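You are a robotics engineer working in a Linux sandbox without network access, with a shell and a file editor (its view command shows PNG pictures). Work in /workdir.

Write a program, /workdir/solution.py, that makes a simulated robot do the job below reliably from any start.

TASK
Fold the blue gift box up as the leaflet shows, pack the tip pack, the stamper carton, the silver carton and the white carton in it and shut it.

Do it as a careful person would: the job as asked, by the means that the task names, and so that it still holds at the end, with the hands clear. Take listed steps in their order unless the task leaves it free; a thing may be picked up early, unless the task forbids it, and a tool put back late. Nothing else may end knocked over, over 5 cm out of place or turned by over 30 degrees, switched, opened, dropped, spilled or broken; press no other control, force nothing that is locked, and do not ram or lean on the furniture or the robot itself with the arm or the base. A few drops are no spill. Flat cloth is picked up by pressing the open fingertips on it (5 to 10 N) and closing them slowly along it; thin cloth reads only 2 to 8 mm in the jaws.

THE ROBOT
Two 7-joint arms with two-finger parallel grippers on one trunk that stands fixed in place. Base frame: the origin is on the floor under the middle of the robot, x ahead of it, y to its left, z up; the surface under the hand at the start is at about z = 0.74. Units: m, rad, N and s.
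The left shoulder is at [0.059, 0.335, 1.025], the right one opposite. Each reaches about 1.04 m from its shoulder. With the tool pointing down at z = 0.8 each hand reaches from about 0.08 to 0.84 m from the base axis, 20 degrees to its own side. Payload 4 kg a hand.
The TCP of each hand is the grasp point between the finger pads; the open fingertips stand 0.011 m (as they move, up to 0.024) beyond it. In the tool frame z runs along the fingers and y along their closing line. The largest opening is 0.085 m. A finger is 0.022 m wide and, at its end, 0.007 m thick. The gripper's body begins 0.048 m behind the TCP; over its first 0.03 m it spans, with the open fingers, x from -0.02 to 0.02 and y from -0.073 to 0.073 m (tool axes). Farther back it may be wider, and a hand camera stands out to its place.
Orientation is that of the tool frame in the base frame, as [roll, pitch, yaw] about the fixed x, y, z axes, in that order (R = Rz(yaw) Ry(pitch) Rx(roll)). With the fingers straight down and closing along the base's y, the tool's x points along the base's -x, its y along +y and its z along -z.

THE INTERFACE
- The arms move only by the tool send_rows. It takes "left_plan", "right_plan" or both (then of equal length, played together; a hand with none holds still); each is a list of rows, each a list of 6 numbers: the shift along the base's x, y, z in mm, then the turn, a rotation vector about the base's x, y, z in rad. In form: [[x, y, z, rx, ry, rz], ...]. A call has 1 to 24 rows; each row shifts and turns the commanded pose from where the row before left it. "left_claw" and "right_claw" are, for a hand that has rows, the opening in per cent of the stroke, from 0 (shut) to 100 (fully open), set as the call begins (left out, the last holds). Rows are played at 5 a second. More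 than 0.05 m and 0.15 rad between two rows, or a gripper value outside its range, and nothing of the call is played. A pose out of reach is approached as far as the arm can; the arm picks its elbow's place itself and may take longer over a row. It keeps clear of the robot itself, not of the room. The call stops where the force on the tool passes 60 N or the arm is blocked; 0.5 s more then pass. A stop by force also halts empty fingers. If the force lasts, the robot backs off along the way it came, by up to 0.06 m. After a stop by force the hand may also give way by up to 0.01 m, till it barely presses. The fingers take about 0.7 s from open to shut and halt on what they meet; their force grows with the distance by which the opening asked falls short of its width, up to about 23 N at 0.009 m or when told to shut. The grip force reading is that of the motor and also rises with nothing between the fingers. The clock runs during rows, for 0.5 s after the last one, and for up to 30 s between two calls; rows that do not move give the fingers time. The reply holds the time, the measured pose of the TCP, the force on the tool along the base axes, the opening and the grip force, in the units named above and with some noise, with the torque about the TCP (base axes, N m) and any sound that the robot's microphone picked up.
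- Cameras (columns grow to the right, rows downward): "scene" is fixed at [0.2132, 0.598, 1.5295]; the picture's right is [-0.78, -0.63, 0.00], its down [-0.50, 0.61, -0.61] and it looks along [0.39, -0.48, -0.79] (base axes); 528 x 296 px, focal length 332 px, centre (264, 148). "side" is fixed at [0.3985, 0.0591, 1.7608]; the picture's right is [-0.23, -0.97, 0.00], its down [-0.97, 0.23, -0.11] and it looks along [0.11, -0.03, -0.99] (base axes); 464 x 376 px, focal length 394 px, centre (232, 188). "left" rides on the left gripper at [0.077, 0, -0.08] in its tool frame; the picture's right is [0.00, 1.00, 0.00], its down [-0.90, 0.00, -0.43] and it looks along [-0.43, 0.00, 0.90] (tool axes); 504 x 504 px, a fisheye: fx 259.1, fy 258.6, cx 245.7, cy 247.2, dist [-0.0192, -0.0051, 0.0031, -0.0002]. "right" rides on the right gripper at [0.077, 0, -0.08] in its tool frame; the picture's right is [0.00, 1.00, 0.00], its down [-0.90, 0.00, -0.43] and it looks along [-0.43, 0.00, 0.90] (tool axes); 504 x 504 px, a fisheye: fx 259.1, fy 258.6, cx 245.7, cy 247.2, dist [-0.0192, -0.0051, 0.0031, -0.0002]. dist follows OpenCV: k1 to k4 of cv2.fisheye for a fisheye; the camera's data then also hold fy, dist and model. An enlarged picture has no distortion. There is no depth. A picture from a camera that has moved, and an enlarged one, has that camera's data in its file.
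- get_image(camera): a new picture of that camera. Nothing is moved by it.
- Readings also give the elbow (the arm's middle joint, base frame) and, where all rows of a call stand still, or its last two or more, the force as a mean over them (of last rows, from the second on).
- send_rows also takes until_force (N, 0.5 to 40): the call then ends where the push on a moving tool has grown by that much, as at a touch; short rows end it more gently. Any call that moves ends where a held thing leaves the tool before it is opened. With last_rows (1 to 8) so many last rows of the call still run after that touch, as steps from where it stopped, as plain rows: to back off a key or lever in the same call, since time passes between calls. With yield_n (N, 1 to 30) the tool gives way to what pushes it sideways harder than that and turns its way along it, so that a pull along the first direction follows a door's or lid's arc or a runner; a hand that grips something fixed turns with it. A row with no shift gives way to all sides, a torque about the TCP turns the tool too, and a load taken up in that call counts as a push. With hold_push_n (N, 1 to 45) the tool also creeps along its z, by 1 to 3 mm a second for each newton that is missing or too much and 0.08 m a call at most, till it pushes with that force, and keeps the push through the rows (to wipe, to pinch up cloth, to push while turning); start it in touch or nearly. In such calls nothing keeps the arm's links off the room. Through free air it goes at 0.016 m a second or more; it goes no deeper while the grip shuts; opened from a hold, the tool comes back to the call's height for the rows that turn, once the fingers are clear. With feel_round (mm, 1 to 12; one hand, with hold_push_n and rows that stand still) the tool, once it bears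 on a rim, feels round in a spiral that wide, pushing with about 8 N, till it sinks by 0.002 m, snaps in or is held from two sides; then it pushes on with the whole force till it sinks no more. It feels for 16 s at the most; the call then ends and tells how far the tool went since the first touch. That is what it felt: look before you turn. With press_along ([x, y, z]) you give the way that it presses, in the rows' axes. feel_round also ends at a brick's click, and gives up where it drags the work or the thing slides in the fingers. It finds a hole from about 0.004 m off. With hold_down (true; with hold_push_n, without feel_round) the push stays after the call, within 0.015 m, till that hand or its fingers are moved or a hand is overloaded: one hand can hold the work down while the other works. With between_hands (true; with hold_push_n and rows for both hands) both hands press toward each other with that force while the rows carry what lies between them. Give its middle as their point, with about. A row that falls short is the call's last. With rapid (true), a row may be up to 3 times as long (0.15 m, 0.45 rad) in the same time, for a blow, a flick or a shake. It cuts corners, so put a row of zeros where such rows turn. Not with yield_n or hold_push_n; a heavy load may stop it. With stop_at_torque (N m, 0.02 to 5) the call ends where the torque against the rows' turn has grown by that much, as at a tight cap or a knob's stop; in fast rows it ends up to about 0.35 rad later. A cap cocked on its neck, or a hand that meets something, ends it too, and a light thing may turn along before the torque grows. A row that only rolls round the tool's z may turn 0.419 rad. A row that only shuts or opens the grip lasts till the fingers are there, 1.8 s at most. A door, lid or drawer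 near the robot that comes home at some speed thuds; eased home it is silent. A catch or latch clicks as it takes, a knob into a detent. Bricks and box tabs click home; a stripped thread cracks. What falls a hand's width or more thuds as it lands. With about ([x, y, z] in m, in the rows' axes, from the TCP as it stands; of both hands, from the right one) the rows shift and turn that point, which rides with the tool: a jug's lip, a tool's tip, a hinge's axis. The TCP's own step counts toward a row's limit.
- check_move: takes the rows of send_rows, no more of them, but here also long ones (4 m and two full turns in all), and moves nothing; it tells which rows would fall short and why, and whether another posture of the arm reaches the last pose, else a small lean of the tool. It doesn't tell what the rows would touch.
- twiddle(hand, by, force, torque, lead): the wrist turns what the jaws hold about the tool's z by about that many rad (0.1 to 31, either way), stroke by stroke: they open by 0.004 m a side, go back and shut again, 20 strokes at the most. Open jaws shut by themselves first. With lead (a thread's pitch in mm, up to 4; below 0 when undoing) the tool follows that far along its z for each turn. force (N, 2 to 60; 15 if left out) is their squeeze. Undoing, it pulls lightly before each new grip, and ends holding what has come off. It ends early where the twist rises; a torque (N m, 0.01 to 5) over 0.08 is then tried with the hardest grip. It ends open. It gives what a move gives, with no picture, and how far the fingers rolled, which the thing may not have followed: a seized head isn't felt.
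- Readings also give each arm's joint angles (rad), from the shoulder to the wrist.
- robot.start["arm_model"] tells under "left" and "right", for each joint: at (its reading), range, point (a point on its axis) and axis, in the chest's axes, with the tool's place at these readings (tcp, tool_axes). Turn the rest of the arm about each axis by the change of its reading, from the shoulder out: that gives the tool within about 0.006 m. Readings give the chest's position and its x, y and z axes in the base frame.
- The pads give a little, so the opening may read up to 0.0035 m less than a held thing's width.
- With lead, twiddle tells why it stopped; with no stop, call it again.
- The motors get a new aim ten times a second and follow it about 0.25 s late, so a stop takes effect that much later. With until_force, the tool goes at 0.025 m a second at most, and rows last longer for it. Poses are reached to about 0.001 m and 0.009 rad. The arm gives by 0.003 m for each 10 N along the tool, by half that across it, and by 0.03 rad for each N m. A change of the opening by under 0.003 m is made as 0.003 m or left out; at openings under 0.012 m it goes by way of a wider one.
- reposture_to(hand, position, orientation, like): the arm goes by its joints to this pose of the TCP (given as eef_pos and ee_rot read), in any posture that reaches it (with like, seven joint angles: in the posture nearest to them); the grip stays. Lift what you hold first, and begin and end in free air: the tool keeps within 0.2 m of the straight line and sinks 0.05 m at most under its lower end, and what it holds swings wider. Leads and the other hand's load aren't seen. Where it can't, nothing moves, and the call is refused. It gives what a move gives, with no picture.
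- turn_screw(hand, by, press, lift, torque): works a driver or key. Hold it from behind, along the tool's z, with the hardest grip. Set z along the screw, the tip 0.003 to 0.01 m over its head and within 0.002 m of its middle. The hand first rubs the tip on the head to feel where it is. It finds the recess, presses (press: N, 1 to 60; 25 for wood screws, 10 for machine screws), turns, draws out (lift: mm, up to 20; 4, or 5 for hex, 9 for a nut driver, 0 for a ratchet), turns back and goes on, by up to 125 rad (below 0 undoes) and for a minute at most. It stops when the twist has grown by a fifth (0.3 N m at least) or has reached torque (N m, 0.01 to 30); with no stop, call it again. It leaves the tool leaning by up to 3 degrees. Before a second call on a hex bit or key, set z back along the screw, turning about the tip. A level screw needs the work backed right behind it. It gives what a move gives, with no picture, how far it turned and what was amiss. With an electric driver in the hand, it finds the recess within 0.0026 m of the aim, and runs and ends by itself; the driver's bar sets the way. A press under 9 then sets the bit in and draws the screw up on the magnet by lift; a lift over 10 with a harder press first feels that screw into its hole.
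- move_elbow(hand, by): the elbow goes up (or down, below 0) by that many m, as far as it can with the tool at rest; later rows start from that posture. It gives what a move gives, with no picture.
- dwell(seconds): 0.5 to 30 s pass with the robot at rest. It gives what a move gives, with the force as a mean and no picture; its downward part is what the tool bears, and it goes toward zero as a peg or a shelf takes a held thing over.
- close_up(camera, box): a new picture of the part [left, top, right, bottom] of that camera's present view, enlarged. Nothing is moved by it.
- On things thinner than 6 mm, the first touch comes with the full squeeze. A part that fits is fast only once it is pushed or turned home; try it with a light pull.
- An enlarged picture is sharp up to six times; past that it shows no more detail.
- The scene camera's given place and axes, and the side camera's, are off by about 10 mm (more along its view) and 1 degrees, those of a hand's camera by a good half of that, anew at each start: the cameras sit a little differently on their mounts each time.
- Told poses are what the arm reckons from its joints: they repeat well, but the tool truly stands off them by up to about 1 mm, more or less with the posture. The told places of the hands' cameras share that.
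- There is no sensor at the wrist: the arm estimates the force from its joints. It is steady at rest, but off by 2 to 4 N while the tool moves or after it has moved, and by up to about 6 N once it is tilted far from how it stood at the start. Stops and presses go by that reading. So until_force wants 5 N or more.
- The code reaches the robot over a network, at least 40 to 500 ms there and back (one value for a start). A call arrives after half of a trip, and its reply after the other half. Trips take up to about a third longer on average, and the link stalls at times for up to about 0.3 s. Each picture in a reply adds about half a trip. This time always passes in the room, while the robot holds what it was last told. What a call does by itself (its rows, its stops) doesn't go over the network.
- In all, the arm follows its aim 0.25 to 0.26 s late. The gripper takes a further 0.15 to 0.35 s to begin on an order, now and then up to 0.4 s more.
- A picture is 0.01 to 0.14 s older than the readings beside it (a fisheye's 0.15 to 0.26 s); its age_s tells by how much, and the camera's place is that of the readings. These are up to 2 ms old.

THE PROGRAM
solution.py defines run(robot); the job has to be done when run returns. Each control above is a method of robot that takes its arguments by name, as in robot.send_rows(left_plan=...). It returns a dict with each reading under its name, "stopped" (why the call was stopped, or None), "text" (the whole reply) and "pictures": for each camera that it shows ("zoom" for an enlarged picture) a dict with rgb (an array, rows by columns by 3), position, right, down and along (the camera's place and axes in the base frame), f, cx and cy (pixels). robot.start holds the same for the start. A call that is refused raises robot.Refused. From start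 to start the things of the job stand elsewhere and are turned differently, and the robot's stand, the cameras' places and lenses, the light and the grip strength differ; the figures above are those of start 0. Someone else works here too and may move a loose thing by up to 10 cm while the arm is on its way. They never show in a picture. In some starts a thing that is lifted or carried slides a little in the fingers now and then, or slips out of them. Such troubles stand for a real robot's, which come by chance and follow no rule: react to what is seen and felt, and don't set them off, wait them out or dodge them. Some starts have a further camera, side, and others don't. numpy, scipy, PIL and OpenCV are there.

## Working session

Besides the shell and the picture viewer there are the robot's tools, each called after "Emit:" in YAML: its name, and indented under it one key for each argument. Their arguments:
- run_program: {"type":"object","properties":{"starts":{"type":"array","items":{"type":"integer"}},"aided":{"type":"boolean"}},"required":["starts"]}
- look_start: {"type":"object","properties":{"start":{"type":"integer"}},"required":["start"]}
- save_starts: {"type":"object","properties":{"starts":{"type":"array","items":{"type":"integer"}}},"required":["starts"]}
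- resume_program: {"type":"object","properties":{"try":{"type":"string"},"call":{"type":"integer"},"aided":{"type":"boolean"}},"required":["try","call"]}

Start 0 reads:
time_s: 0.0
left_eef_pos: [0.4957, 0.2235, 0.9867]
left_ee_rot: [3.138, 0.002, -3.14]
left_wrist_force: [0.0, 0.0, 0.0]
left_wrist_torque: [0.0, 0.0, 0.0]
left_finger_gap: 0.0851
left_grasp_force: 0.1
left_joint angles: [-0.169, 0.456, -0.613, 1.559, 0.278, 1.215, 2.649]
left_elbow: [0.2379, 0.3671, 1.4038]
right_eef_pos: [0.4762, -0.2624, 1.0446]
right_ee_rot: [3.142, 0.002, 3.141]
right_wrist_force: [0.0, 0.0, 0.0]
right_wrist_torque: [0.0, 0.0, 0.0]
right_finger_gap: 0.0851
right_grasp_force: 0.1
right_joint angles: [-0.627, 0.62, -1.367, 1.504, 0.607, 1.506, 2.4]
right_elbow: [0.2479, -0.4788, 1.3709]
chest position: [-0.0, 0.0001, 1.0248]
chest axes: [[1.0, 0.0004, 0.0], [-0.0004, 1.0, 0.0], [0.0, 0.0, 1.0]]
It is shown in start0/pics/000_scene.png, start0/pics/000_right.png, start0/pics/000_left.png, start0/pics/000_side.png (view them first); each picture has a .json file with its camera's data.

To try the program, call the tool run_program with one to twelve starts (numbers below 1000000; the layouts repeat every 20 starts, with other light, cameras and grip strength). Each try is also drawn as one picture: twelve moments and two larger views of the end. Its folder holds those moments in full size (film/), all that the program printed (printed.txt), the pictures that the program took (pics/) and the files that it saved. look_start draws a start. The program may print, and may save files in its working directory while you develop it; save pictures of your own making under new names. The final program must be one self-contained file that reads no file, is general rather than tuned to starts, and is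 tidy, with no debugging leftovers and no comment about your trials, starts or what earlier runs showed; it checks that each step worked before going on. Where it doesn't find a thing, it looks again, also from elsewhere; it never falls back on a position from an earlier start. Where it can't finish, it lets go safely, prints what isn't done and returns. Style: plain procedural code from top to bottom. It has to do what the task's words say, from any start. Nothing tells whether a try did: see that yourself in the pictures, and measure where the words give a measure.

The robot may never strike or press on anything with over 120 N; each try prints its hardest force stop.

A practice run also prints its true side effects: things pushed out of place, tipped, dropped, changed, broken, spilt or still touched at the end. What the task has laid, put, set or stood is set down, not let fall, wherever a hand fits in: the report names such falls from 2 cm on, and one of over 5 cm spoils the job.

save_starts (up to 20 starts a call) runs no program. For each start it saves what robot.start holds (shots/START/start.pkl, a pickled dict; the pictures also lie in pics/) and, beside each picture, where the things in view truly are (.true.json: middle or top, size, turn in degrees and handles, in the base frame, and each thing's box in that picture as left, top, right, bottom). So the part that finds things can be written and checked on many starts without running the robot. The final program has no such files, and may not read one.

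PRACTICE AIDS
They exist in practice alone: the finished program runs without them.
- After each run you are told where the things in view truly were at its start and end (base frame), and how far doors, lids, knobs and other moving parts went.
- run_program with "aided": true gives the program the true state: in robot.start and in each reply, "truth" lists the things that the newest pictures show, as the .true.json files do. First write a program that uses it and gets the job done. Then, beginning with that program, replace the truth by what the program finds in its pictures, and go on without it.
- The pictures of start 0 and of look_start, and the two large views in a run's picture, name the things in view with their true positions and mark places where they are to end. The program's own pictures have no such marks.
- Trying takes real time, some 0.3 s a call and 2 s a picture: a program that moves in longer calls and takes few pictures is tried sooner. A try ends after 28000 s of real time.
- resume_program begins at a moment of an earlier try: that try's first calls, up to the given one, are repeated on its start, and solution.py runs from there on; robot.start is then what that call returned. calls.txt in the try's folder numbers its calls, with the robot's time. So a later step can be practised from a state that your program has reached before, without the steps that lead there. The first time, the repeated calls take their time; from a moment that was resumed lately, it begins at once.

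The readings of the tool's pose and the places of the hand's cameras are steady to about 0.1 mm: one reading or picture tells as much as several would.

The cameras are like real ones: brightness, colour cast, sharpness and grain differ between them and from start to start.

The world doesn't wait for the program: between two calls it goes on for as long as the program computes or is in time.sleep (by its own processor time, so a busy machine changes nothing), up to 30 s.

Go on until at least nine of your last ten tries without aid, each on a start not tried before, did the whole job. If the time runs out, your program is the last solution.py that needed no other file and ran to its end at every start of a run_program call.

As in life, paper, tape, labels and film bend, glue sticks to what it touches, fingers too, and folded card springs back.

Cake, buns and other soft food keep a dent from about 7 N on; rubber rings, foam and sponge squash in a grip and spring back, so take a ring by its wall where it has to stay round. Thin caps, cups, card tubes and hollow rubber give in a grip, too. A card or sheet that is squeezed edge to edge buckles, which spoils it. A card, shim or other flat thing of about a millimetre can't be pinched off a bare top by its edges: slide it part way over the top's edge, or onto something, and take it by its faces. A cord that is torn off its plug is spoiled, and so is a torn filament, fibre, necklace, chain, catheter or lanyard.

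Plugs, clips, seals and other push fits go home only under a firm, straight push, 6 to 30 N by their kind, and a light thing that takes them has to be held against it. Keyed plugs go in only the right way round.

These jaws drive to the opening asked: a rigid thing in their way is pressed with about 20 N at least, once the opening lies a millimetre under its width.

```bash
cd /workdir; ls -laR . | head -60; for f in start0/pics/*.json; do echo $f; cat $f; echo; done; nproc; free -g; python3 --version
```

```text
.:
total 16
drwxr-xr-x  4 agent agent 4096 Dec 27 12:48 .
drwxr-xr-x 22 root  root  4096 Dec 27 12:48 ..
drwxr-xr-x  2 agent agent 4096 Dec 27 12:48 pics
drwxr-xr-x  3 agent agent 4096 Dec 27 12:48 start0

./pics:
total 8
drwxr-xr-x 2 agent agent 4096 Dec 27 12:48 .
drwxr-xr-x 4 agent agent 4096 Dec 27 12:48 ..

./start0:
total 12
drwxr-xr-x 3 agent agent 4096 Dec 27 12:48 .
drwxr-xr-x 4 agent agent 4096 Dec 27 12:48 ..
drwxr-xr-x 2 agent agent 4096 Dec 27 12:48 pics

./start0/pics:
total 1184
drwxr-xr-x 2 agent agent   4096 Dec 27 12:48 .
drwxr-xr-x 3 agent agent   4096 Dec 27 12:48 ..
-rw-r--r-- 1 agent agent    271 Jan  1  1970 000_left.json
-rw-r--r-- 1 agent agent 305007 Jan  1  1970 000_left.png
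-rw-r--r-- 1 agent agent    272 Jan  1  1970 000_right.json
-rw-r--r-- 1 agent agent 345074 Jan  1  1970 000_right.png
-rw-r--r-- 1 agent agent    197 Jan  1  1970 000_scene.json
-rw-r--r-- 1 agent agent 236344 Jan  1  1970 000_scene.png
-rw-r--r-- 1 agent agent    197 Jan  1  1970 000_side.json
-rw-r--r-- 1 agent agent 291742 Jan  1  1970 000_side.png
start0/pics/000_left.json
{"position": [0.4189, 0.2231, 1.0663], "right": [-0.0019, 1.0, 0.0025], "down": [0.9024, 0.0006, 0.431], "along": [0.431, 0.0031, -0.9024], "f": 259.1, "cx": 245.7, "cy": 247.2, "fy": 258.6, "dist": [-0.0192, -0.0051, 0.0031, -0.0002], "model": "fisheye", "age_s": 0.243}
start0/pics/000_right.json
{"position": [0.3988, -0.2632, 1.1249], "right": [-0.0, 1.0, -0.001], "down": [0.9024, 0.0004, 0.4309], "along": [0.4309, -0.0009, -0.9024], "f": 259.1, "cx": 245.7, "cy": 247.2, "fy": 258.6, "dist": [-0.0192, -0.0051, 0.0031, -0.0002], "model": "fisheye", "age_s": 0.248}
start0/pics/000_scene.json
{"position": [0.2132, 0.598, 1.5295], "right": [-0.7774, -0.629, 0.0], "down": [-0.4972, 0.6144, -0.6126], "along": [0.3853, -0.4762, -0.7904], "f": 331.7, "cx": 264.0, "cy": 148.0, "age_s": 0.083}
start0/pics/000_side.json
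{"position": [0.3985, 0.0591, 1.7608], "right": [-0.2295, -0.9733, 0.0], "down": [-0.967, 0.228, -0.1138], "along": [0.1108, -0.0261, -0.9935], "f": 394.2, "cx": 232.0, "cy": 188.0, "age_s": 0.091}
2
               total        used        free      shared  buff/cache   available
Mem:               3           0           3           0           0           3
Swap:              0           0           0
Python 3.13.15
```

View /workdir/start0/pics/000_scene.png

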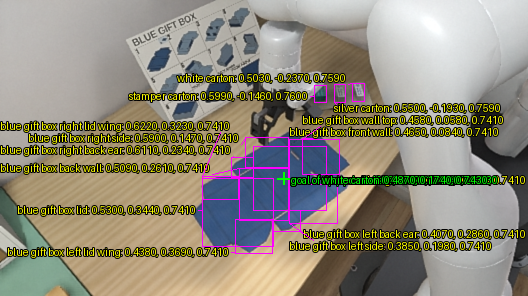

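View /workdir/start0/pics/000_side.png

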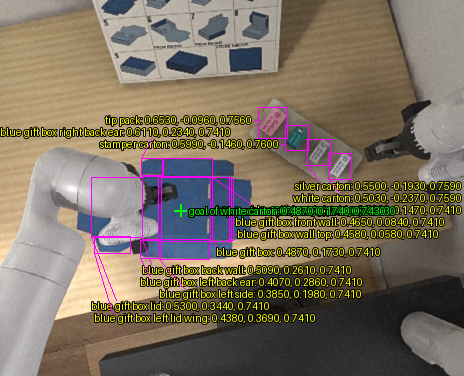

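View /workdir/start0/pics/000_left.png

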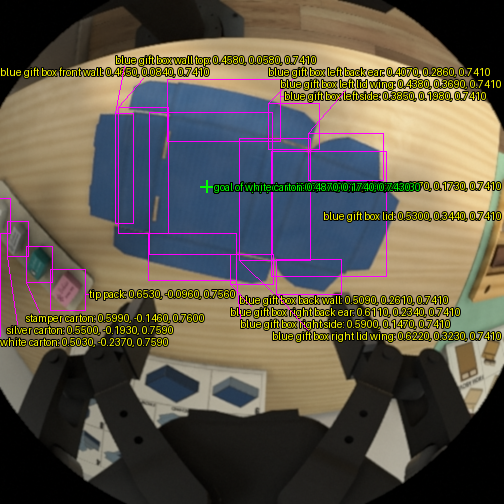

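View /workdir/start0/pics/000_right.png

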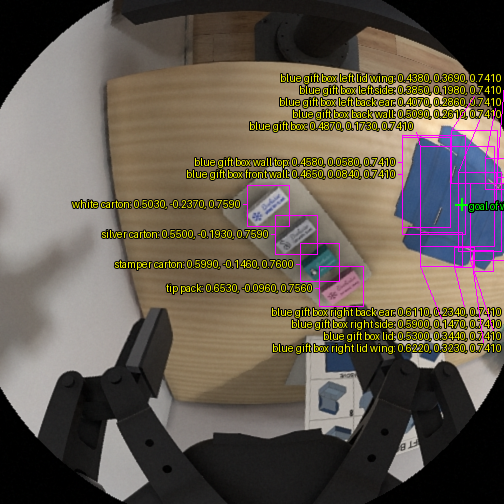

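Emit:
save_starts:
  starts: [0,1,2,3,4,5,6,7,8,9,10,11,12,13,14,15,16,17,18,19]

```text
shots/0: start.pkl, pics/000_scene.true.json, pics/000_right.true.json, pics/000_left.true.json, pics/000_side.true.json
shots/1: start.pkl, pics/000_scene.true.json, pics/000_right.true.json, pics/000_left.true.json, pics/000_side.true.json
shots/2: start.pkl, pics/000_scene.true.json, pics/000_right.true.json, pics/000_left.true.json, pics/000_side.true.json
shots/3: start.pkl, pics/000_scene.true.json, pics/000_right.true.json, pics/000_left.true.json, pics/000_side.true.json
shots/4: start.pkl, pics/000_scene.true.json, pics/000_right.true.json, pics/000_left.true.json, pics/000_side.true.json
shots/5: start.pkl, pics/000_scene.true.json, pics/000_right.true.json, pics/000_left.true.json, pics/000_side.true.json
shots/6: start.pkl, pics/000_scene.true.json, pics/000_right.true.json, pics/000_left.true.json, pics/000_side.true.json
shots/7: start.pkl, pics/000_scene.true.json, pics/000_right.true.json, pics/000_left.true.json, pics/000_side.true.json
shots/8: start.pkl, pics/000_scene.true.json, pics/000_right.true.json, pics/000_left.true.json, pics/000_side.true.json
shots/9: start.pkl, pics/000_scene.true.json, pics/000_right.true.json, pics/000_left.true.json, pics/000_side.true.json
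shots/10: start.pkl, pics/000_scene.true.json, pics/000_right.true.json, pics/000_left.true.json, pics/000_side.true.json
shots/11: start.pkl, pics/000_scene.true.json, pics/000_right.true.json, pics/000_left.true.json, pics/000_side.true.json
shots/12: start.pkl, pics/000_scene.true.json, pics/000_right.true.json, pics/000_left.true.json, pics/000_side.true.json
shots/13: start.pkl, pics/000_scene.true.json, pics/000_right.true.json, pics/000_left.true.json, pics/000_side.true.json
shots/14: start.pkl, pics/000_scene.true.json, pics/000_right.true.json, pics/000_left.true.json, pics/000_side.true.json
shots/15: start.pkl, pics/000_scene.true.json, pics/000_right.true.json, pics/000_left.true.json, pics/000_side.true.json
shots/16: start.pkl, pics/000_scene.true.json, pics/000_right.true.json, pics/000_left.true.json, pics/000_side.true.json
shots/17: start.pkl, pics/000_scene.true.json, pics/000_right.true.json, pics/000_left.true.json, pics/000_side.true.json
shots/18: start.pkl, pics/000_scene.true.json, pics/000_right.true.json, pics/000_left.true.json, pics/000_side.true.json
shots/19: start.pkl, pics/000_scene.true.json, pics/000_right.true.json, pics/000_left.true.json, pics/000_side.true.json
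```

```bash
cd /workdir; ls -R shots/0 shots/1; cat shots/0/pics/000_side.true.json; echo; python3 -c "
import pickle
d=pickle.load(open('shots/0/start.pkl','rb'))
for k,v in d.items():
    if k!='pictures': print(k, repr(v))
for k,v in d['pictures'].items():
    print(k,{a:(b if a!='rgb' else b.shape) for a,b in v.items()})
"; pip list 2>/dev/null
```

```text
shots/0:
pics
start.pkl

shots/0/pics:
000_left.json
000_left.png
000_left.true.json
000_right.json
000_right.png
000_right.true.json
000_scene.json
000_scene.png
000_scene.true.json
000_side.json
000_side.png
000_side.true.json

shots/1:
pics
start.pkl

shots/1/pics:
000_left.json
000_left.png
000_left.true.json
000_right.json
000_right.png
000_right.true.json
000_scene.json
000_scene.png
000_scene.true.json
000_side.json
000_side.png
000_side.true.json
{"time_s": 0.0, "things": [{"name": "blue gift box", "centre": [0.487, 0.173, 0.741], "size": [0.163, 0.133, 0.003], "yaw": -14.0, "tilt": 0, "foot_top_z": [0.74, 0.743], "box": [158, 176, 212, 241]}, {"name": "tip pack", "centre": [0.653, -0.096, 0.756], "size": [0.07, 0.04, 0.017], "yaw": 130.0, "tilt": 0, "foot_top_z": [0.748, 0.765], "box": [258, 107, 287, 138]}, {"name": "blue gift box inside", "top": [0.487, 0.174, 0.743], "size": [0.136, 0.096], "yaw": -14.0}, {"name": "stamper carton", "centre": [0.599, -0.146, 0.76], "size": [0.052, 0.034, 0.024], "yaw": 133.0, "tilt": 0, "foot_top_z": [0.748, 0.772], "box": [285, 125, 308, 150]}, {"name": "silver carton", "centre": [0.55, -0.193, 0.759], "size": [0.062, 0.023, 0.022], "yaw": 131.0, "tilt": 0, "foot_top_z": [0.748, 0.77], "box": [307, 139, 330, 165]}, {"name": "white carton", "centre": [0.503, -0.237, 0.759], "size": [0.062, 0.023, 0.022], "yaw": 132.0, "tilt": 0, "foot_top_z": [0.748, 0.77], "box": [328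, 153, 351, 179]}, {"name": "blue gift box back wall", "centre": [0.509, 0.261, 0.741], "moves": "turns", "axis": [0.97, -0.24, 0.0], "pivot": [0.503, 0.237, 0.741], "now": -0.0, "shut_open": [90.0, 0.0], "box": [142, 176, 161, 239]}, {"name": "blue gift box left back ear", "centre": [0.407, 0.286, 0.741], "handles": [[0.421, 0.303, 0.741]], "moves": "turns", "axis": [0.97, -0.24, 0.0], "pivot": [0.399, 0.26, 0.741], "now": 0.0, "shut_open": [90.0, 0.0], "box": [140, 240, 160, 258]}, {"name": "blue gift box left side", "centre": [0.385, 0.198, 0.741], "moves": "turns", "axis": [0.24, 0.97, 0.0], "pivot": [0.408, 0.192, 0.741], "now": -0.0, "shut_open": [90.0, 0.0], "box": [159, 239, 209, 259]}, {"name": "blue gift box right back ear", "centre": [0.611, 0.234, 0.741], "handles": [[0.612, 0.255, 0.741]], "moves": "turns", "axis": [0.97, -0.24, 0.0], "pivot": [0.605, 0.208, 0.741], "now": 0.0, "shut_open": [90.0, 0.0], "box": [141, 158, 163, 175]}, {"name": "blue gift box right side", "centre": [0.59, 0.147, 0.741], "moves": "turns", "axis": [-0.24, -0.97, 0.0], "pivot": [0.566, 0.153, 0.741], "now": -0.0, "shut_open": [90.0, 0.0], "box": [162, 158, 212, 177]}, {"name": "blue gift box lid", "centre": [0.53, 0.344, 0.741], "moves": "turns", "axis": [0.97, -0.24, 0.0], "pivot": [0.515, 0.284, 0.741], "now": -0.0, "shut_open": [90.0, 0.0], "box": [91, 177, 142, 237]}, {"name": "blue gift box front wall", "centre": [0.465, 0.084, 0.741], "moves": "turns", "axis": [-0.97, 0.24, 0.0], "pivot": [0.471, 0.108, 0.741], "now": -0.0, "shut_open": [90.0, 0.0], "box": [210, 177, 231, 241]}, {"name": "blue gift box left lid wing", "centre": [0.438, 0.369, 0.741], "handles": [[0.427, 0.384, 0.741]], "moves": "turns", "axis": [0.24, 0.97, 0.0], "pivot": [0.455, 0.362, 0.741], "now": 0.0, "shut_open":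 [90.0, 0.0], "box": [94, 236, 130, 253]}, {"name": "blue gift box right lid wing", "centre": [0.622, 0.323, 0.741], "handles": [[0.639, 0.331, 0.741]], "moves": "turns", "axis": [-0.24, -0.97, 0.0], "pivot": [0.604, 0.325, 0.741], "now": 0.0, "shut_open": [90.0, 0.0]}, {"name": "blue gift box wall top", "centre": [0.458, 0.058, 0.741], "moves": "turns", "axis": [-0.97, 0.24, 0.0], "pivot": [0.459, 0.061, 0.741], "now": -0.0, "shut_open": [90.0, 0.0], "box": [229, 178, 233, 240]}]}
stopped None
text 'time_s: 0.0\nleft_eef_pos: [0.4957, 0.2235, 0.9867]\nleft_ee_rot: [3.138, 0.002, -3.14]\nleft_wrist_force: [0.0, 0.0, 0.0]\nleft_wrist_torque: [0.0, 0.0, 0.0]\nleft_finger_gap: 0.0851\nleft_grasp_force: 0.1\nleft_joint angles: [-0.169, 0.456, -0.613, 1.559, 0.278, 1.215, 2.649]\nleft_elbow: [0.2379, 0.3671, 1.4038]\nright_eef_pos: [0.4762, -0.2624, 1.0446]\nright_ee_rot: [3.142, 0.002, 3.141]\nright_wrist_force: [0.0, 0.0, 0.0]\nright_wrist_torque: [0.0, 0.0, 0.0]\nright_finger_gap: 0.0851\nright_grasp_force: 0.1\nright_joint angles: [-0.627, 0.62, -1.367, 1.504, 0.607, 1.506, 2.4]\nright_elbow: [0.2479, -0.4788, 1.3709]\nchest position: [-0.0, 0.0001, 1.0248]\nchest axes: [[1.0, 0.0004, 0.0], [-0.0004, 1.0, 0.0], [0.0, 0.0, 1.0]]'
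time_s 0.0
left_eef_pos [0.4957, 0.2235, 0.9867]
left_ee_rot [3.138, 0.002, -3.14]
left_wrist_force [0.0, 0.0, 0.0]
left_wrist_torque [0.0, 0.0, 0.0]
left_finger_gap 0.0851
left_grasp_force 0.1
left_joint angles [-0.169, 0.456, -0.613, 1.559, 0.278, 1.215, 2.649]
left_elbow [0.2379, 0.3671, 1.4038]
right_eef_pos [0.4762, -0.2624, 1.0446]
right_ee_rot [3.142, 0.002, 3.141]
right_wrist_force [0.0, 0.0, 0.0]
right_wrist_torque [0.0, 0.0, 0.0]
right_finger_gap 0.0851
right_grasp_force 0.1
right_joint angles [-0.627, 0.62, -1.367, 1.504, 0.607, 1.506, 2.4]
right_elbow [0.2479, -0.4788, 1.3709]
chest position [-0.0, 0.0001, 1.0248]
chest axes [[1.0, 0.0004, 0.0], [-0.0004, 1.0, 0.0], [0.0, 0.0, 1.0]]
arm_model {'left': {'at': [-0.16982, 0.45536, -0.61261, 1.55858, 0.27698, 1.2151, 2.64889], 'range': [[-3.05433, 3.05433], [-2.19911, 2.19911], [-3.05433, 3.05433], [0.03491, 2.53073], [-3.05433, 3.05433], [-2.04204, 2.04204], [-3.05433, 3.05433]], 'point': [[0.06, 0.33, -0.1284], [0.0591, 0.3353, 0.0], [0.1492, 0.3572, 0.1889], [0.2381, 0.3672, 0.3795], [0.408, 0.2694, 0.3084], [0.4954, 0.2224, 0.2714], [0.4955, 0.2228, 0.104]], 'axis': [[0.0, 0.0, -1.0], [-0.169, 0.9856, 0.0], [0.4335, 0.0743, 0.8981], [0.3708, 0.8936, -0.2529], [0.8265, -0.4417, -0.3489], [0.4725, 0.8813, 0.0034], [0.001, 0.0034, -1.0]], 'slides': [False, False, False, False, False, False, False], 'tcp': [0.4957, 0.2233, -0.0381], 'tool_axes': [[-1.0, -0.0007, -0.001], [-0.0007, 1.0, 0.0034], [0.001, 0.0034, -1.0]]}, 'right': {'at': [-0.6257, 0.62029, -1.36677, 1.505, 0.60755, 1.50604, 2.40018], 'range': [[-3.05433, 3.05433], [-2.19911, 2.19911], [-3.05433, 3.05433], [0.03491, 2.53073], [-3.05433, 3.05433], [-2.04204, 2.04204], [-3.05433, 3.05433]], 'point': [[0.06, -0.33, -0.1284], [0.0569, -0.3344, 0.0], [0.1522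, -0.4112, 0.1712], [0.248, -0.4788, 0.346], [0.3982, -0.3344, 0.3363], [0.4761, -0.263, 0.3295], [0.4761, -0.2628, 0.1621]], 'axis': [[0.0, 0.0, 1.0], [0.5857, 0.8105, 0.0], [-0.4712, 0.3405, -0.8137], [-0.5272, 0.6309, 0.5693], [-0.7366, -0.6733, 0.0639], [-0.6747, 0.7381, -0.0006], [-0.001, -0.0001, 1.0]], 'slides': [False, False, False, False, False, False, False], 'tcp': [0.4763, -0.2628, 0.02], 'tool_axes': [[-1.0, 0.0008, -0.001], [0.0008, 1.0, 0.0001], [0.001, 0.0001, -1.0]]}}
scene {'position': array([0.2132, 0.598 , 1.5295]), 'right': array([-0.7774, -0.629 ,  0.    ]), 'down': array([-0.4972,  0.6144, -0.6126]), 'along': array([ 0.3853, -0.4762, -0.7904]), 'f': 331.7, 'cx': 264.0, 'cy': 148.0, 'age_s': 0.083, 'rgb': (296, 528, 3)}
right {'position': array([ 0.3988, -0.2632,  1.1249]), 'right': array([-0.   ,  1.   , -0.001]), 'down': array([9.024e-01, 4.000e-04, 4.309e-01]), 'along': array([ 4.309e-01, -9.000e-04, -9.024e-01]), 'f': 259.1, 'cx': 245.7, 'cy': 247.2, 'fy': 258.6, 'dist': array([-0.0192, -0.0051,  0.0031, -0.0002]), 'model': 'fisheye', 'age_s': 0.248, 'rgb': (504, 504, 3)}
left {'position': array([0.4189, 0.2231, 1.0663]), 'right': array([-0.0019,  1.    ,  0.0025]), 'down': array([9.024e-01, 6.000e-04, 4.310e-01]), 'along': array([ 0.431 ,  0.0031, -0.9024]), 'f': 259.1, 'cx': 245.7, 'cy': 247.2, 'fy': 258.6, 'dist': array([-0.0192, -0.0051,  0.0031, -0.0002]), 'model': 'fisheye', 'age_s': 0.243, 'rgb': (504, 504, 3)}
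side {'position': array([0.3985, 0.0591, 1.7608]), 'right': array([-0.2295, -0.9733,  0.    ]), 'down': array([-0.967 ,  0.228 , -0.1138]), 'along': array([ 0.1108, -0.0261, -0.9935]), 'f': 394.2, 'cx': 232.0, 'cy': 188.0, 'age_s': 0.091, 'rgb': (376, 464, 3)}
```

```bash
cd /workdir; mkdir -p tools view; cat > tools/montage.py <<'E'
import sys
from PIL import Image, ImageDraw
def montage(files, out, cols, scale=1.0, labels=True):
    ims=[Image.open(f).convert('RGB') for f in files]
    w=int(max(i.width for i in ims)*scale); h=int(max(i.height for i in ims)*scale)
    rows=(len(ims)+cols-1)//cols
    M=Image.new('RGB',(w*cols,h*rows))
    for k,im in enumerate(ims):
        im=im.resize((int(im.width*scale),int(im.height*scale)),Image.LANCZOS)
        if labels: ImageDraw.Draw(im).text((3,3),'/'.join(files[k].split('/')[-3:]),fill=(255,255,0))
        M.paste(im,((k%cols)*w,(k//cols)*h))
    M.save(out)
if __name__=='__main__':
    montage(sys.argv[4:],sys.argv[1],int(sys.argv[2]),float(sys.argv[3]))
E
python3 tools/montage.py view/scenes.png 4 0.9 $(for i in $(seq 0 19); do echo shots/$i/pics/000_scene.png; done)
python3 - <<'E'
import json,pickle,glob
for s in range(20):
    th={}
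    for f in glob.glob(f'shots/{s}/pics/*.true.json'):
        for t in json.load(open(f))['things']: th[t['name']]=t
    d=pickle.load(open(f'shots/{s}/start.pkl','rb'))
    b=th['blue gift box']
    print(s,list(d['pictures']),'box',b['centre'],b['size'],b['yaw'],'lid',th.get('blue gift box lid',{}).get('centre'), d['left_eef_pos'],d['right_eef_pos'], d['chest position'])
    for n in th:
        if 'blue gift' not in n: print('     ',n,th[n].get('centre'),th[n].get('size'),th[n].get('yaw'))
E
```

```text
0 ['scene', 'right', 'left', 'side'] box [0.487, 0.173, 0.741] [0.163, 0.133, 0.003] -14.0 lid [0.53, 0.344, 0.741] [0.4957, 0.2235, 0.9867] [0.4762, -0.2624, 1.0446] [-0.0, 0.0001, 1.0248]
      tip pack [0.653, -0.096, 0.756] [0.07, 0.04, 0.017] 130.0
      stamper carton [0.599, -0.146, 0.76] [0.052, 0.034, 0.024] 133.0
      silver carton [0.55, -0.193, 0.759] [0.062, 0.023, 0.022] 131.0
      white carton [0.503, -0.237, 0.759] [0.062, 0.023, 0.022] 132.0
1 ['scene', 'right', 'left', 'side'] box [0.504, 0.174, 0.741] [0.163, 0.133, 0.003] -7.0 lid [0.524, 0.349, 0.741] [0.5015, 0.2097, 1.0426] [0.4239, -0.1775, 1.0814] [0.0001, 0.0001, 1.025]
      tip pack [0.504, -0.108, 0.756] [0.07, 0.04, 0.017] 167.0
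      stamper carton [0.491, -0.18, 0.76] [0.052, 0.034, 0.024] 170.0
      silver carton [0.48, -0.247, 0.759] [0.062, 0.023, 0.022] 168.0
      white carton [0.469, -0.31, 0.759] [0.062, 0.023, 0.022] 169.0
2 ['scene', 'right', 'left', 'side'] box [0.393, 0.083, 0.741] [0.163, 0.133, 0.003] -71.0 lid [0.56, 0.14, 0.741] [0.4419, 0.1271, 1.0697] [0.5046, -0.2985, 1.0583] [0.0, 0.0, 1.0251]
      tip pack [0.651, -0.121, 0.756] [0.07, 0.04, 0.017] 85.0
      stamper carton [0.578, -0.118, 0.76] [0.052, 0.034, 0.024] 88.0
      silver carton [0.51, -0.115, 0.759] [0.062, 0.023, 0.022] 86.0
      white carton [0.447, -0.112, 0.759] [0.062, 0.023, 0.022] 87.0
      cream parts board [0.546, -0.116, 0.744] [0.12, 0.28, 0.008] 88.0
3 ['scene', 'right', 'left', 'side'] box [0.437, 0.119, 0.741] [0.163, 0.133, 0.003] -67.0 lid [0.6, 0.186, 0.741] [0.5047, 0.2018, 0.9757] [0.5171, -0.2796, 0.9786] [-0.0001, -0.0001, 1.0249]
      tip pack [0.661, -0.232, 0.756] [0.07, 0.04, 0.017] 62.0
      stamper carton [0.595, -0.202, 0.76] [0.052, 0.034, 0.024] 65.0
      silver carton [0.533, -0.173, 0.759] [0.062, 0.023, 0.022] 63.0
      white carton [0.475, -0.146, 0.759] [0.062, 0.023, 0.022] 64.0
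      cream parts board [0.566, -0.188, 0.744] [0.12, 0.28, 0.008] 65.0
4 ['scene', 'right', 'left', 'side'] box [0.44, 0.143, 0.741] [0.163, 0.133, 0.003] -33.0 lid [0.536, 0.291, 0.741] [0.5347, 0.0968, 1.0011] [0.504, -0.2846, 1.0497] [-0.0, -0.0001, 1.0247]
      tip pack [0.384, -0.128, 0.756] [0.07, 0.04, 0.017] -152.0
      stamper carton [0.422, -0.19, 0.76] [0.052, 0.034, 0.024] -149.0
      silver carton [0.457, -0.248, 0.759] [0.062, 0.023, 0.022] -151.0
      white carton [0.49, -0.303, 0.759] [0.062, 0.023, 0.022] -150.0
      cream parts board [0.438, -0.218, 0.744] [0.12, 0.28, 0.008] -149.0
5 ['scene', 'right', 'left', 'side'] box [0.457, 0.0, 0.741] [0.163, 0.133, 0.003] -39.0 lid None [0.3764, 0.004, 1.0374] [0.3936, -0.4766, 1.0728] [-0.0001, 0.0001, 1.0248]
      tip pack [0.306, -0.205, 0.756] [0.07, 0.04, 0.017] -146.0
      stamper carton [0.349, -0.263, 0.76] [0.052, 0.034, 0.024] -143.0
      silver carton [0.39, -0.318, 0.759] [0.062, 0.023, 0.022] -145.0
      white carton [0.428, -0.369, 0.759] [0.062, 0.023, 0.022] -144.0
6 ['scene', 'right', 'left', 'side'] box [0.469, 0.144, 0.741] [0.163, 0.133, 0.003] -29.0 lid None [0.4267, 0.1714, 1.0577] [0.4841, -0.2474, 1.0177] [-0.0001, 0.0, 1.0247]
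      tip pack [0.45, -0.114, 0.756] [0.07, 0.04, 0.017] -100.0
      stamper carton [0.522, -0.123, 0.76] [0.052, 0.034, 0.024] -97.0
      silver carton [0.589, -0.132, 0.759] [0.062, 0.023, 0.022] -99.0
      white carton [0.653, -0.14, 0.759] [0.062, 0.023, 0.022] -98.0
      cream parts board [0.554, -0.127, 0.744] [0.12, 0.28, 0.008] -97.0
7 ['scene', 'right', 'left', 'side'] box [0.569, 0.174, 0.741] [0.163, 0.133, 0.003] -76.0 lid None [0.5242, 0.144, 1.0309] [0.4813, -0.2507, 1.0602] [0.0001, -0.0, 1.0247]
      tip pack [0.588, -0.099, 0.756] [0.07, 0.04, 0.017] -150.0
      stamper carton [0.628, -0.161, 0.76] [0.052, 0.034, 0.024] -147.0
      silver carton [0.665, -0.217, 0.759] [0.062, 0.023, 0.022] -149.0
      white carton [0.7, -0.271, 0.759] [0.062, 0.023, 0.022] -148.0
8 ['scene', 'right', 'left', 'side'] box [0.369, 0.127, 0.741] [0.163, 0.133, 0.003] -73.0 lid [0.538, 0.177, 0.741] [0.5254, 0.1382, 1.0179] [0.499, -0.2153, 1.061] [0.0001, 0.0001, 1.0248]
      tip pack [0.58, -0.152, 0.756] [0.07, 0.04, 0.017] 90.0
      stamper carton [0.507, -0.155, 0.76] [0.052, 0.034, 0.024] 93.0
      silver carton [0.439, -0.158, 0.759] [0.062, 0.023, 0.022] 91.0
      white carton [0.375, -0.161, 0.759] [0.062, 0.023, 0.022] 92.0
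      cream parts board [0.475, -0.157, 0.744] [0.12, 0.28, 0.008] 93.0
9 ['scene', 'right', 'left', 'side'] box [0.423, 0.1, 0.741] [0.163, 0.133, 0.003] -7.0 lid [0.443, 0.275, 0.741] [0.4358, 0.1458, 1.0654] [0.451, -0.3021, 1.041] [-0.0, 0.0, 1.0249]
      tip pack [0.722, -0.133, 0.756] [0.07, 0.04, 0.017] 98.0
      stamper carton [0.65, -0.146, 0.76] [0.052, 0.034, 0.024] 101.0
      silver carton [0.583, -0.159, 0.759] [0.062, 0.023, 0.022] 99.0
      white carton [0.521, -0.171, 0.759] [0.062, 0.023, 0.022] 100.0
10 ['scene', 'right', 'left', 'side'] box [0.562, 0.174, 0.741] [0.163, 0.133, 0.003] 28.0 lid [0.478, 0.329, 0.741] [0.5165, 0.1686, 1.0361] [0.4147, -0.1984, 1.0738] [0.0001, -0.0001, 1.0248]
      tip pack [0.603, -0.08, 0.756] [0.07, 0.04, 0.017] -154.0
      stamper carton [0.638, -0.144, 0.76] [0.052, 0.034, 0.024] -151.0
      silver carton [0.67, -0.203, 0.759] [0.062, 0.023, 0.022] -153.0
      white carton [0.701, -0.259, 0.759] [0.062, 0.023, 0.022] -152.0
11 ['scene', 'right', 'left', 'side'] box [0.465, 0.176, 0.741] [0.163, 0.133, 0.003] -132.0 lid None [0.4381, 0.1403, 1.083] [0.4866, -0.2424, 0.9982] [0.0001, 0.0001, 1.0248]
      tip pack [0.352, -0.18, 0.756] [0.07, 0.04, 0.017] -76.0
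      stamper carton [0.422, -0.159, 0.76] [0.052, 0.034, 0.024] -73.0
      silver carton [0.487, -0.14, 0.759] [0.062, 0.023, 0.022] -75.0
      white carton [0.548, -0.121, 0.759] [0.062, 0.023, 0.022] -74.0
      cream parts board [0.452, -0.15, 0.744] [0.12, 0.28, 0.008] -73.0
12 ['scene', 'right', 'left', 'side'] box [0.468, 0.068, 0.741] [0.163, 0.133, 0.003] -98.0 lid None [0.4535, 0.0746, 1.0501] [0.4526, -0.3021, 1.0331] [0.0, 0.0, 1.0247]
      tip pack [0.527, -0.117, 0.756] [0.07, 0.04, 0.017] 163.0
      stamper carton [0.51, -0.188, 0.76] [0.052, 0.034, 0.024] 166.0
      silver carton [0.494, -0.254, 0.759] [0.062, 0.023, 0.022] 164.0
      white carton [0.479, -0.316, 0.759] [0.062, 0.023, 0.022] 165.0
      cream parts board [0.502, -0.219, 0.744] [0.12, 0.28, 0.008] 166.0
13 ['scene', 'right', 'left', 'side'] box [0.541, 0.17, 0.741] [0.163, 0.133, 0.003] -101.0 lid None [0.4316, 0.1585, 1.0745] [0.505, -0.1994, 1.0258] [-0.0, 0.0002, 1.0247]
      tip pack [0.774, -0.218, 0.756] [0.07, 0.04, 0.017] 53.0
      stamper carton [0.713, -0.177, 0.76] [0.052, 0.034, 0.024] 56.0
      silver carton [0.657, -0.139, 0.759] [0.062, 0.023, 0.022] 54.0
      white carton [0.604, -0.104, 0.759] [0.062, 0.023, 0.022] 55.0
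      cream parts board [0.687, -0.159, 0.744] [0.12, 0.28, 0.008] 56.0
14 ['scene', 'right', 'left', 'side'] box [0.389, 0.149, 0.741] [0.163, 0.133, 0.003] -55.0 lid [0.534, 0.25, 0.741] [0.4452, 0.1143, 1.0377] [0.5472, -0.319, 1.0021] [0.0, 0.0001, 1.0249]
      tip pack [0.438, -0.114, 0.756] [0.07, 0.04, 0.017] -118.0
      stamper carton [0.504, -0.144, 0.76] [0.052, 0.034, 0.024] -115.0
      silver carton [0.565, -0.173, 0.759] [0.062, 0.023, 0.022] -117.0
      white carton [0.623, -0.2, 0.759] [0.062, 0.023, 0.022] -116.0
      cream parts board [0.533, -0.158, 0.744] [0.12, 0.28, 0.008] -115.0
15 ['scene', 'right', 'left', 'side'] box [0.486, 0.174, 0.741] [0.163, 0.133, 0.003] 7.0 lid [0.463, 0.349, 0.741] [0.4934, 0.228, 1.0396] [0.496, -0.2237, 1.0662] [0.0001, -0.0, 1.0249]
      tip pack [0.363, -0.163, 0.756] [0.07, 0.04, 0.017] -85.0
      stamper carton [0.435, -0.153, 0.76] [0.052, 0.034, 0.024] -82.0
      silver carton [0.503, -0.143, 0.759] [0.062, 0.023, 0.022] -84.0
      white carton [0.566, -0.135, 0.759] [0.062, 0.023, 0.022] -83.0
      cream parts board [0.467, -0.148, 0.744] [0.12, 0.28, 0.008] -82.0
16 ['scene', 'right', 'left', 'side'] box [0.39, 0.163, 0.741] [0.163, 0.133, 0.003] -117.0 lid [0.548, 0.084, 0.741] [0.5098, 0.1885, 1.0334] [0.4329, -0.1541, 1.0564] [0.0, 0.0001, 1.0248]
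      tip pack [0.407, -0.086, 0.756] [0.07, 0.04, 0.017] -112.0
      stamper carton [0.477, -0.109, 0.76] [0.052, 0.034, 0.024] -109.0
      silver carton [0.541, -0.131, 0.759] [0.062, 0.023, 0.022] -111.0
      white carton [0.602, -0.151, 0.759] [0.062, 0.023, 0.022] -110.0
      cream parts board [0.507, -0.119, 0.744] [0.12, 0.28, 0.008] -109.0
17 ['scene', 'right', 'left', 'side'] box [0.548, 0.192, 0.741] [0.163, 0.133, 0.003] -64.0 lid None [0.4901, 0.2352, 1.018] [0.4845, -0.2469, 1.0148] [-0.0002, 0.0, 1.0249]
      tip pack [0.437, -0.15, 0.756] [0.07, 0.04, 0.017] -76.0
      stamper carton [0.507, -0.129, 0.76] [0.052, 0.034, 0.024] -73.0
      silver carton [0.572, -0.109, 0.759] [0.062, 0.023, 0.022] -75.0
      white carton [0.633, -0.09, 0.759] [0.062, 0.023, 0.022] -74.0
      cream parts board [0.537, -0.119, 0.744] [0.12, 0.28, 0.008] -73.0
18 ['scene', 'right', 'left', 'side'] box [0.402, 0.173, 0.741] [0.163, 0.133, 0.003] -109.0 lid [0.568, 0.116, 0.741] [0.448, 0.1024, 1.0542] [0.4419, -0.316, 1.045] [-0.0, -0.0, 1.0248]
      tip pack [0.42, -0.171, 0.756] [0.07, 0.04, 0.017] -98.0
      stamper carton [0.493, -0.178, 0.76] [0.052, 0.034, 0.024] -95.0
      silver carton [0.561, -0.184, 0.759] [0.062, 0.023, 0.022] -97.0
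      white carton [0.625, -0.189, 0.759] [0.062, 0.023, 0.022] -96.0
      cream parts board [0.525, -0.18, 0.744] [0.12, 0.28, 0.008] -95.0
19 ['scene', 'right', 'left', 'side'] box [0.472, 0.079, 0.741] [0.163, 0.133, 0.003] -64.0 lid [0.63, 0.157, 0.741] [0.5257, 0.1361, 1.0077] [0.4783, -0.4063, 1.0164] [-0.0002, 0.0, 1.0248]
      tip pack [0.577, -0.367, 0.756] [0.07, 0.04, 0.017] 4.0
      stamper carton [0.567, -0.295, 0.76] [0.052, 0.034, 0.024] 8.0
      silver carton [0.558, -0.227, 0.759] [0.062, 0.023, 0.022] 5.0
      white carton [0.55, -0.164, 0.759] [0.062, 0.023, 0.022] 7.0
      cream parts board [0.563, -0.263, 0.744] [0.12, 0.28, 0.008] 8.0
```

View /workdir/view/scenes.png

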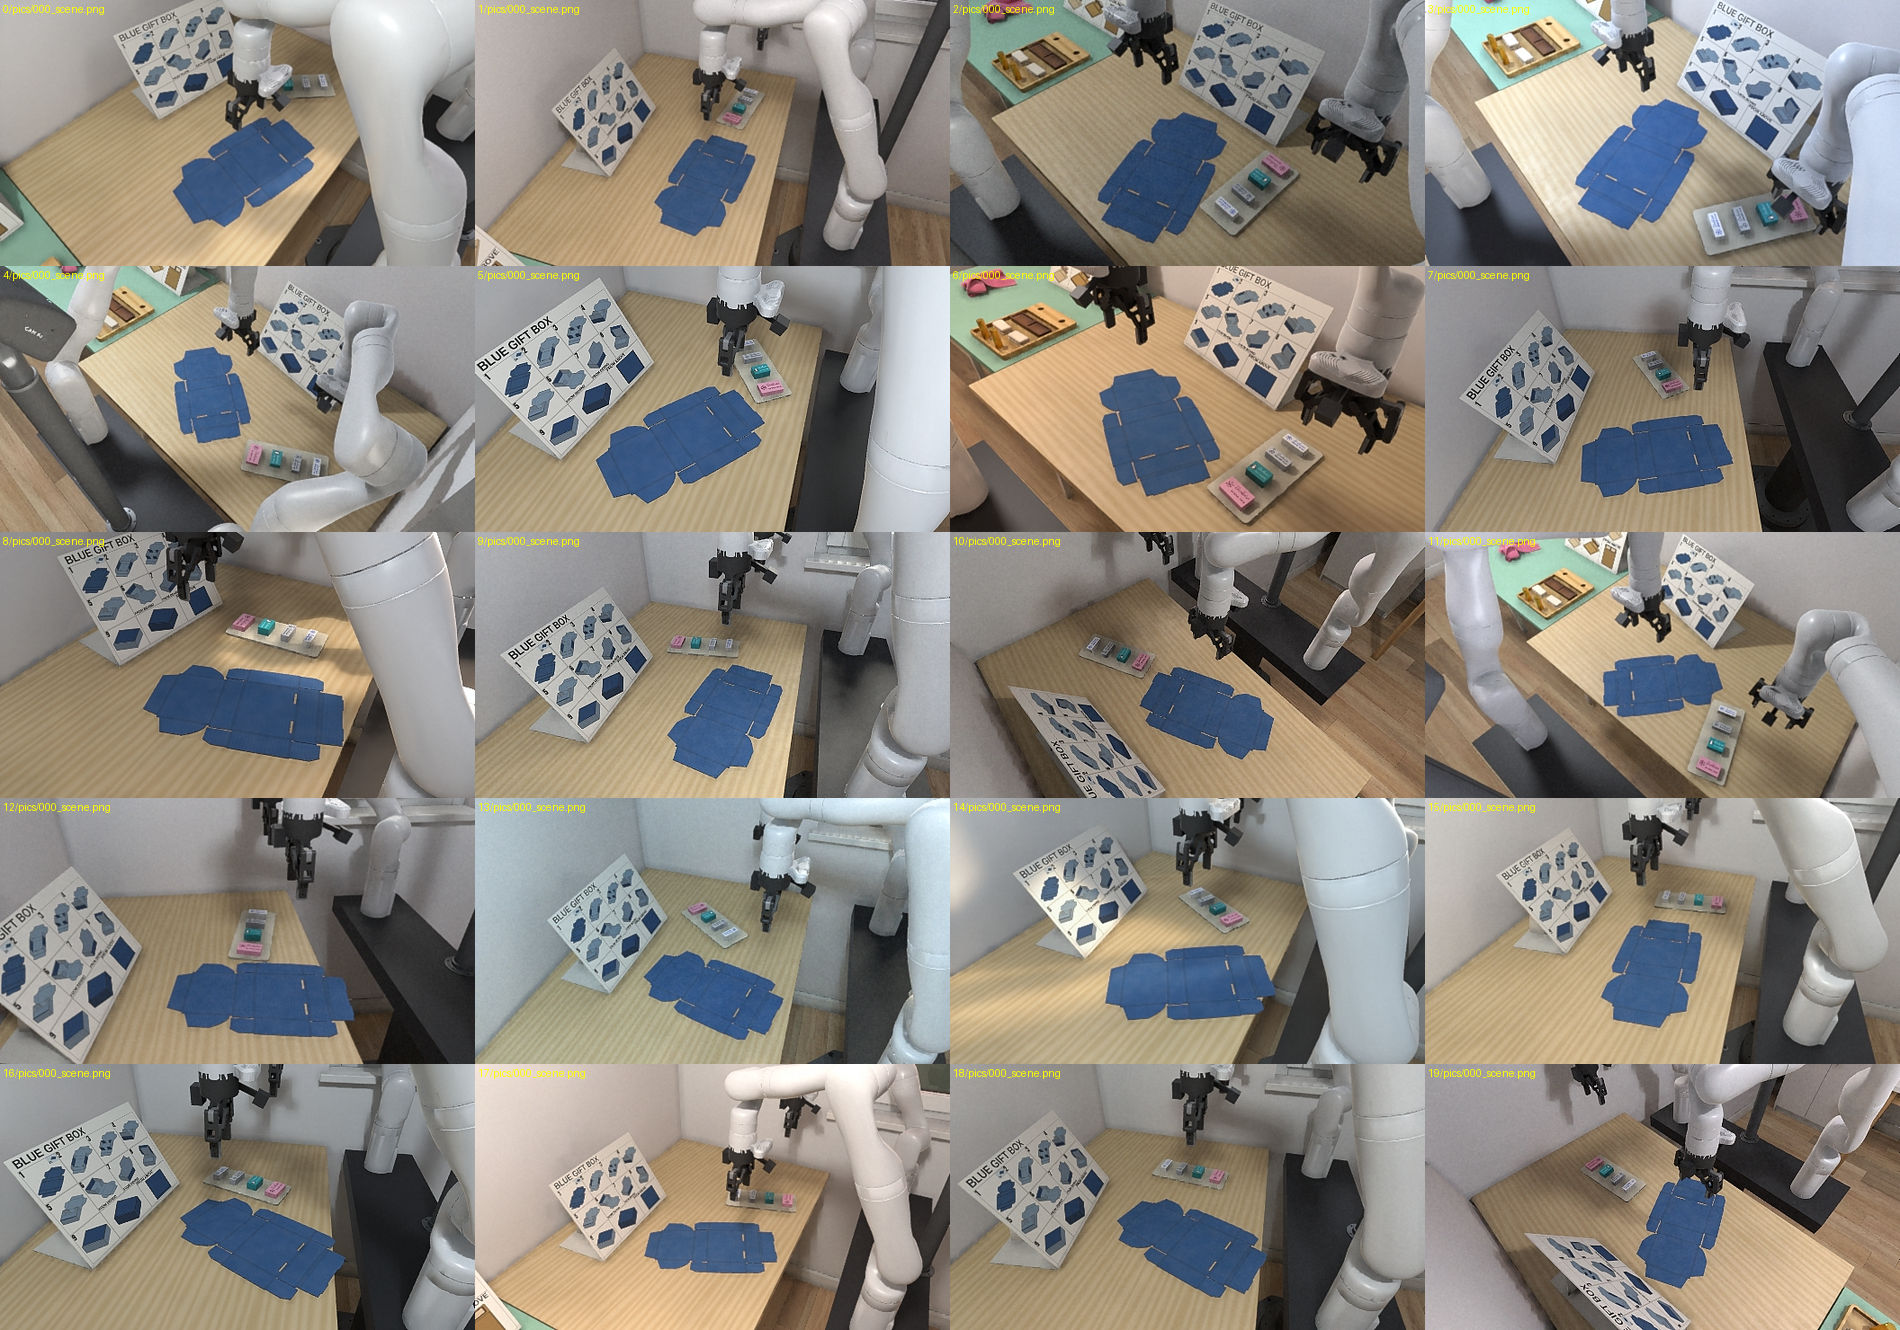

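```bash
cd /workdir; cat > solution.py <<'E'
import numpy as np
from scipy.spatial.transform import Rotation as Rot
def run(robot):
    s=robot.start
    print([k for k in dir(robot) if not k.startswith('_')])
    print(s.get('truth'))
    r=robot.close_up(camera='scene',box=[250,0,420,160])
    print(r['text'])
    print({k:v for k,v in r['pictures']['zoom'].items() if k!='rgb'}, r['pictures']['zoom']['rgb'].shape)
    for b in ([255,0,340,60],[330,0,415,70],[250,50,335,120],[320,60,405,160]):
        robot.close_up(camera='scene',box=b)
    r=robot.close_up(camera='left',box=[100,60,400,360])
    print({k:v for k,v in r['pictures']['zoom'].items() if k!='rgb'}, r['pictures']['zoom']['rgb'].shape)
    r=robot.send_rows(left_plan=[[0,0,0,0,-0.1,0]]*7)
    print(r['text'], list(r['pictures']), list(r))
    r=robot.get_image(camera='left')
    r=robot.get_image(camera='right')
E
```

```text
(no output)
```

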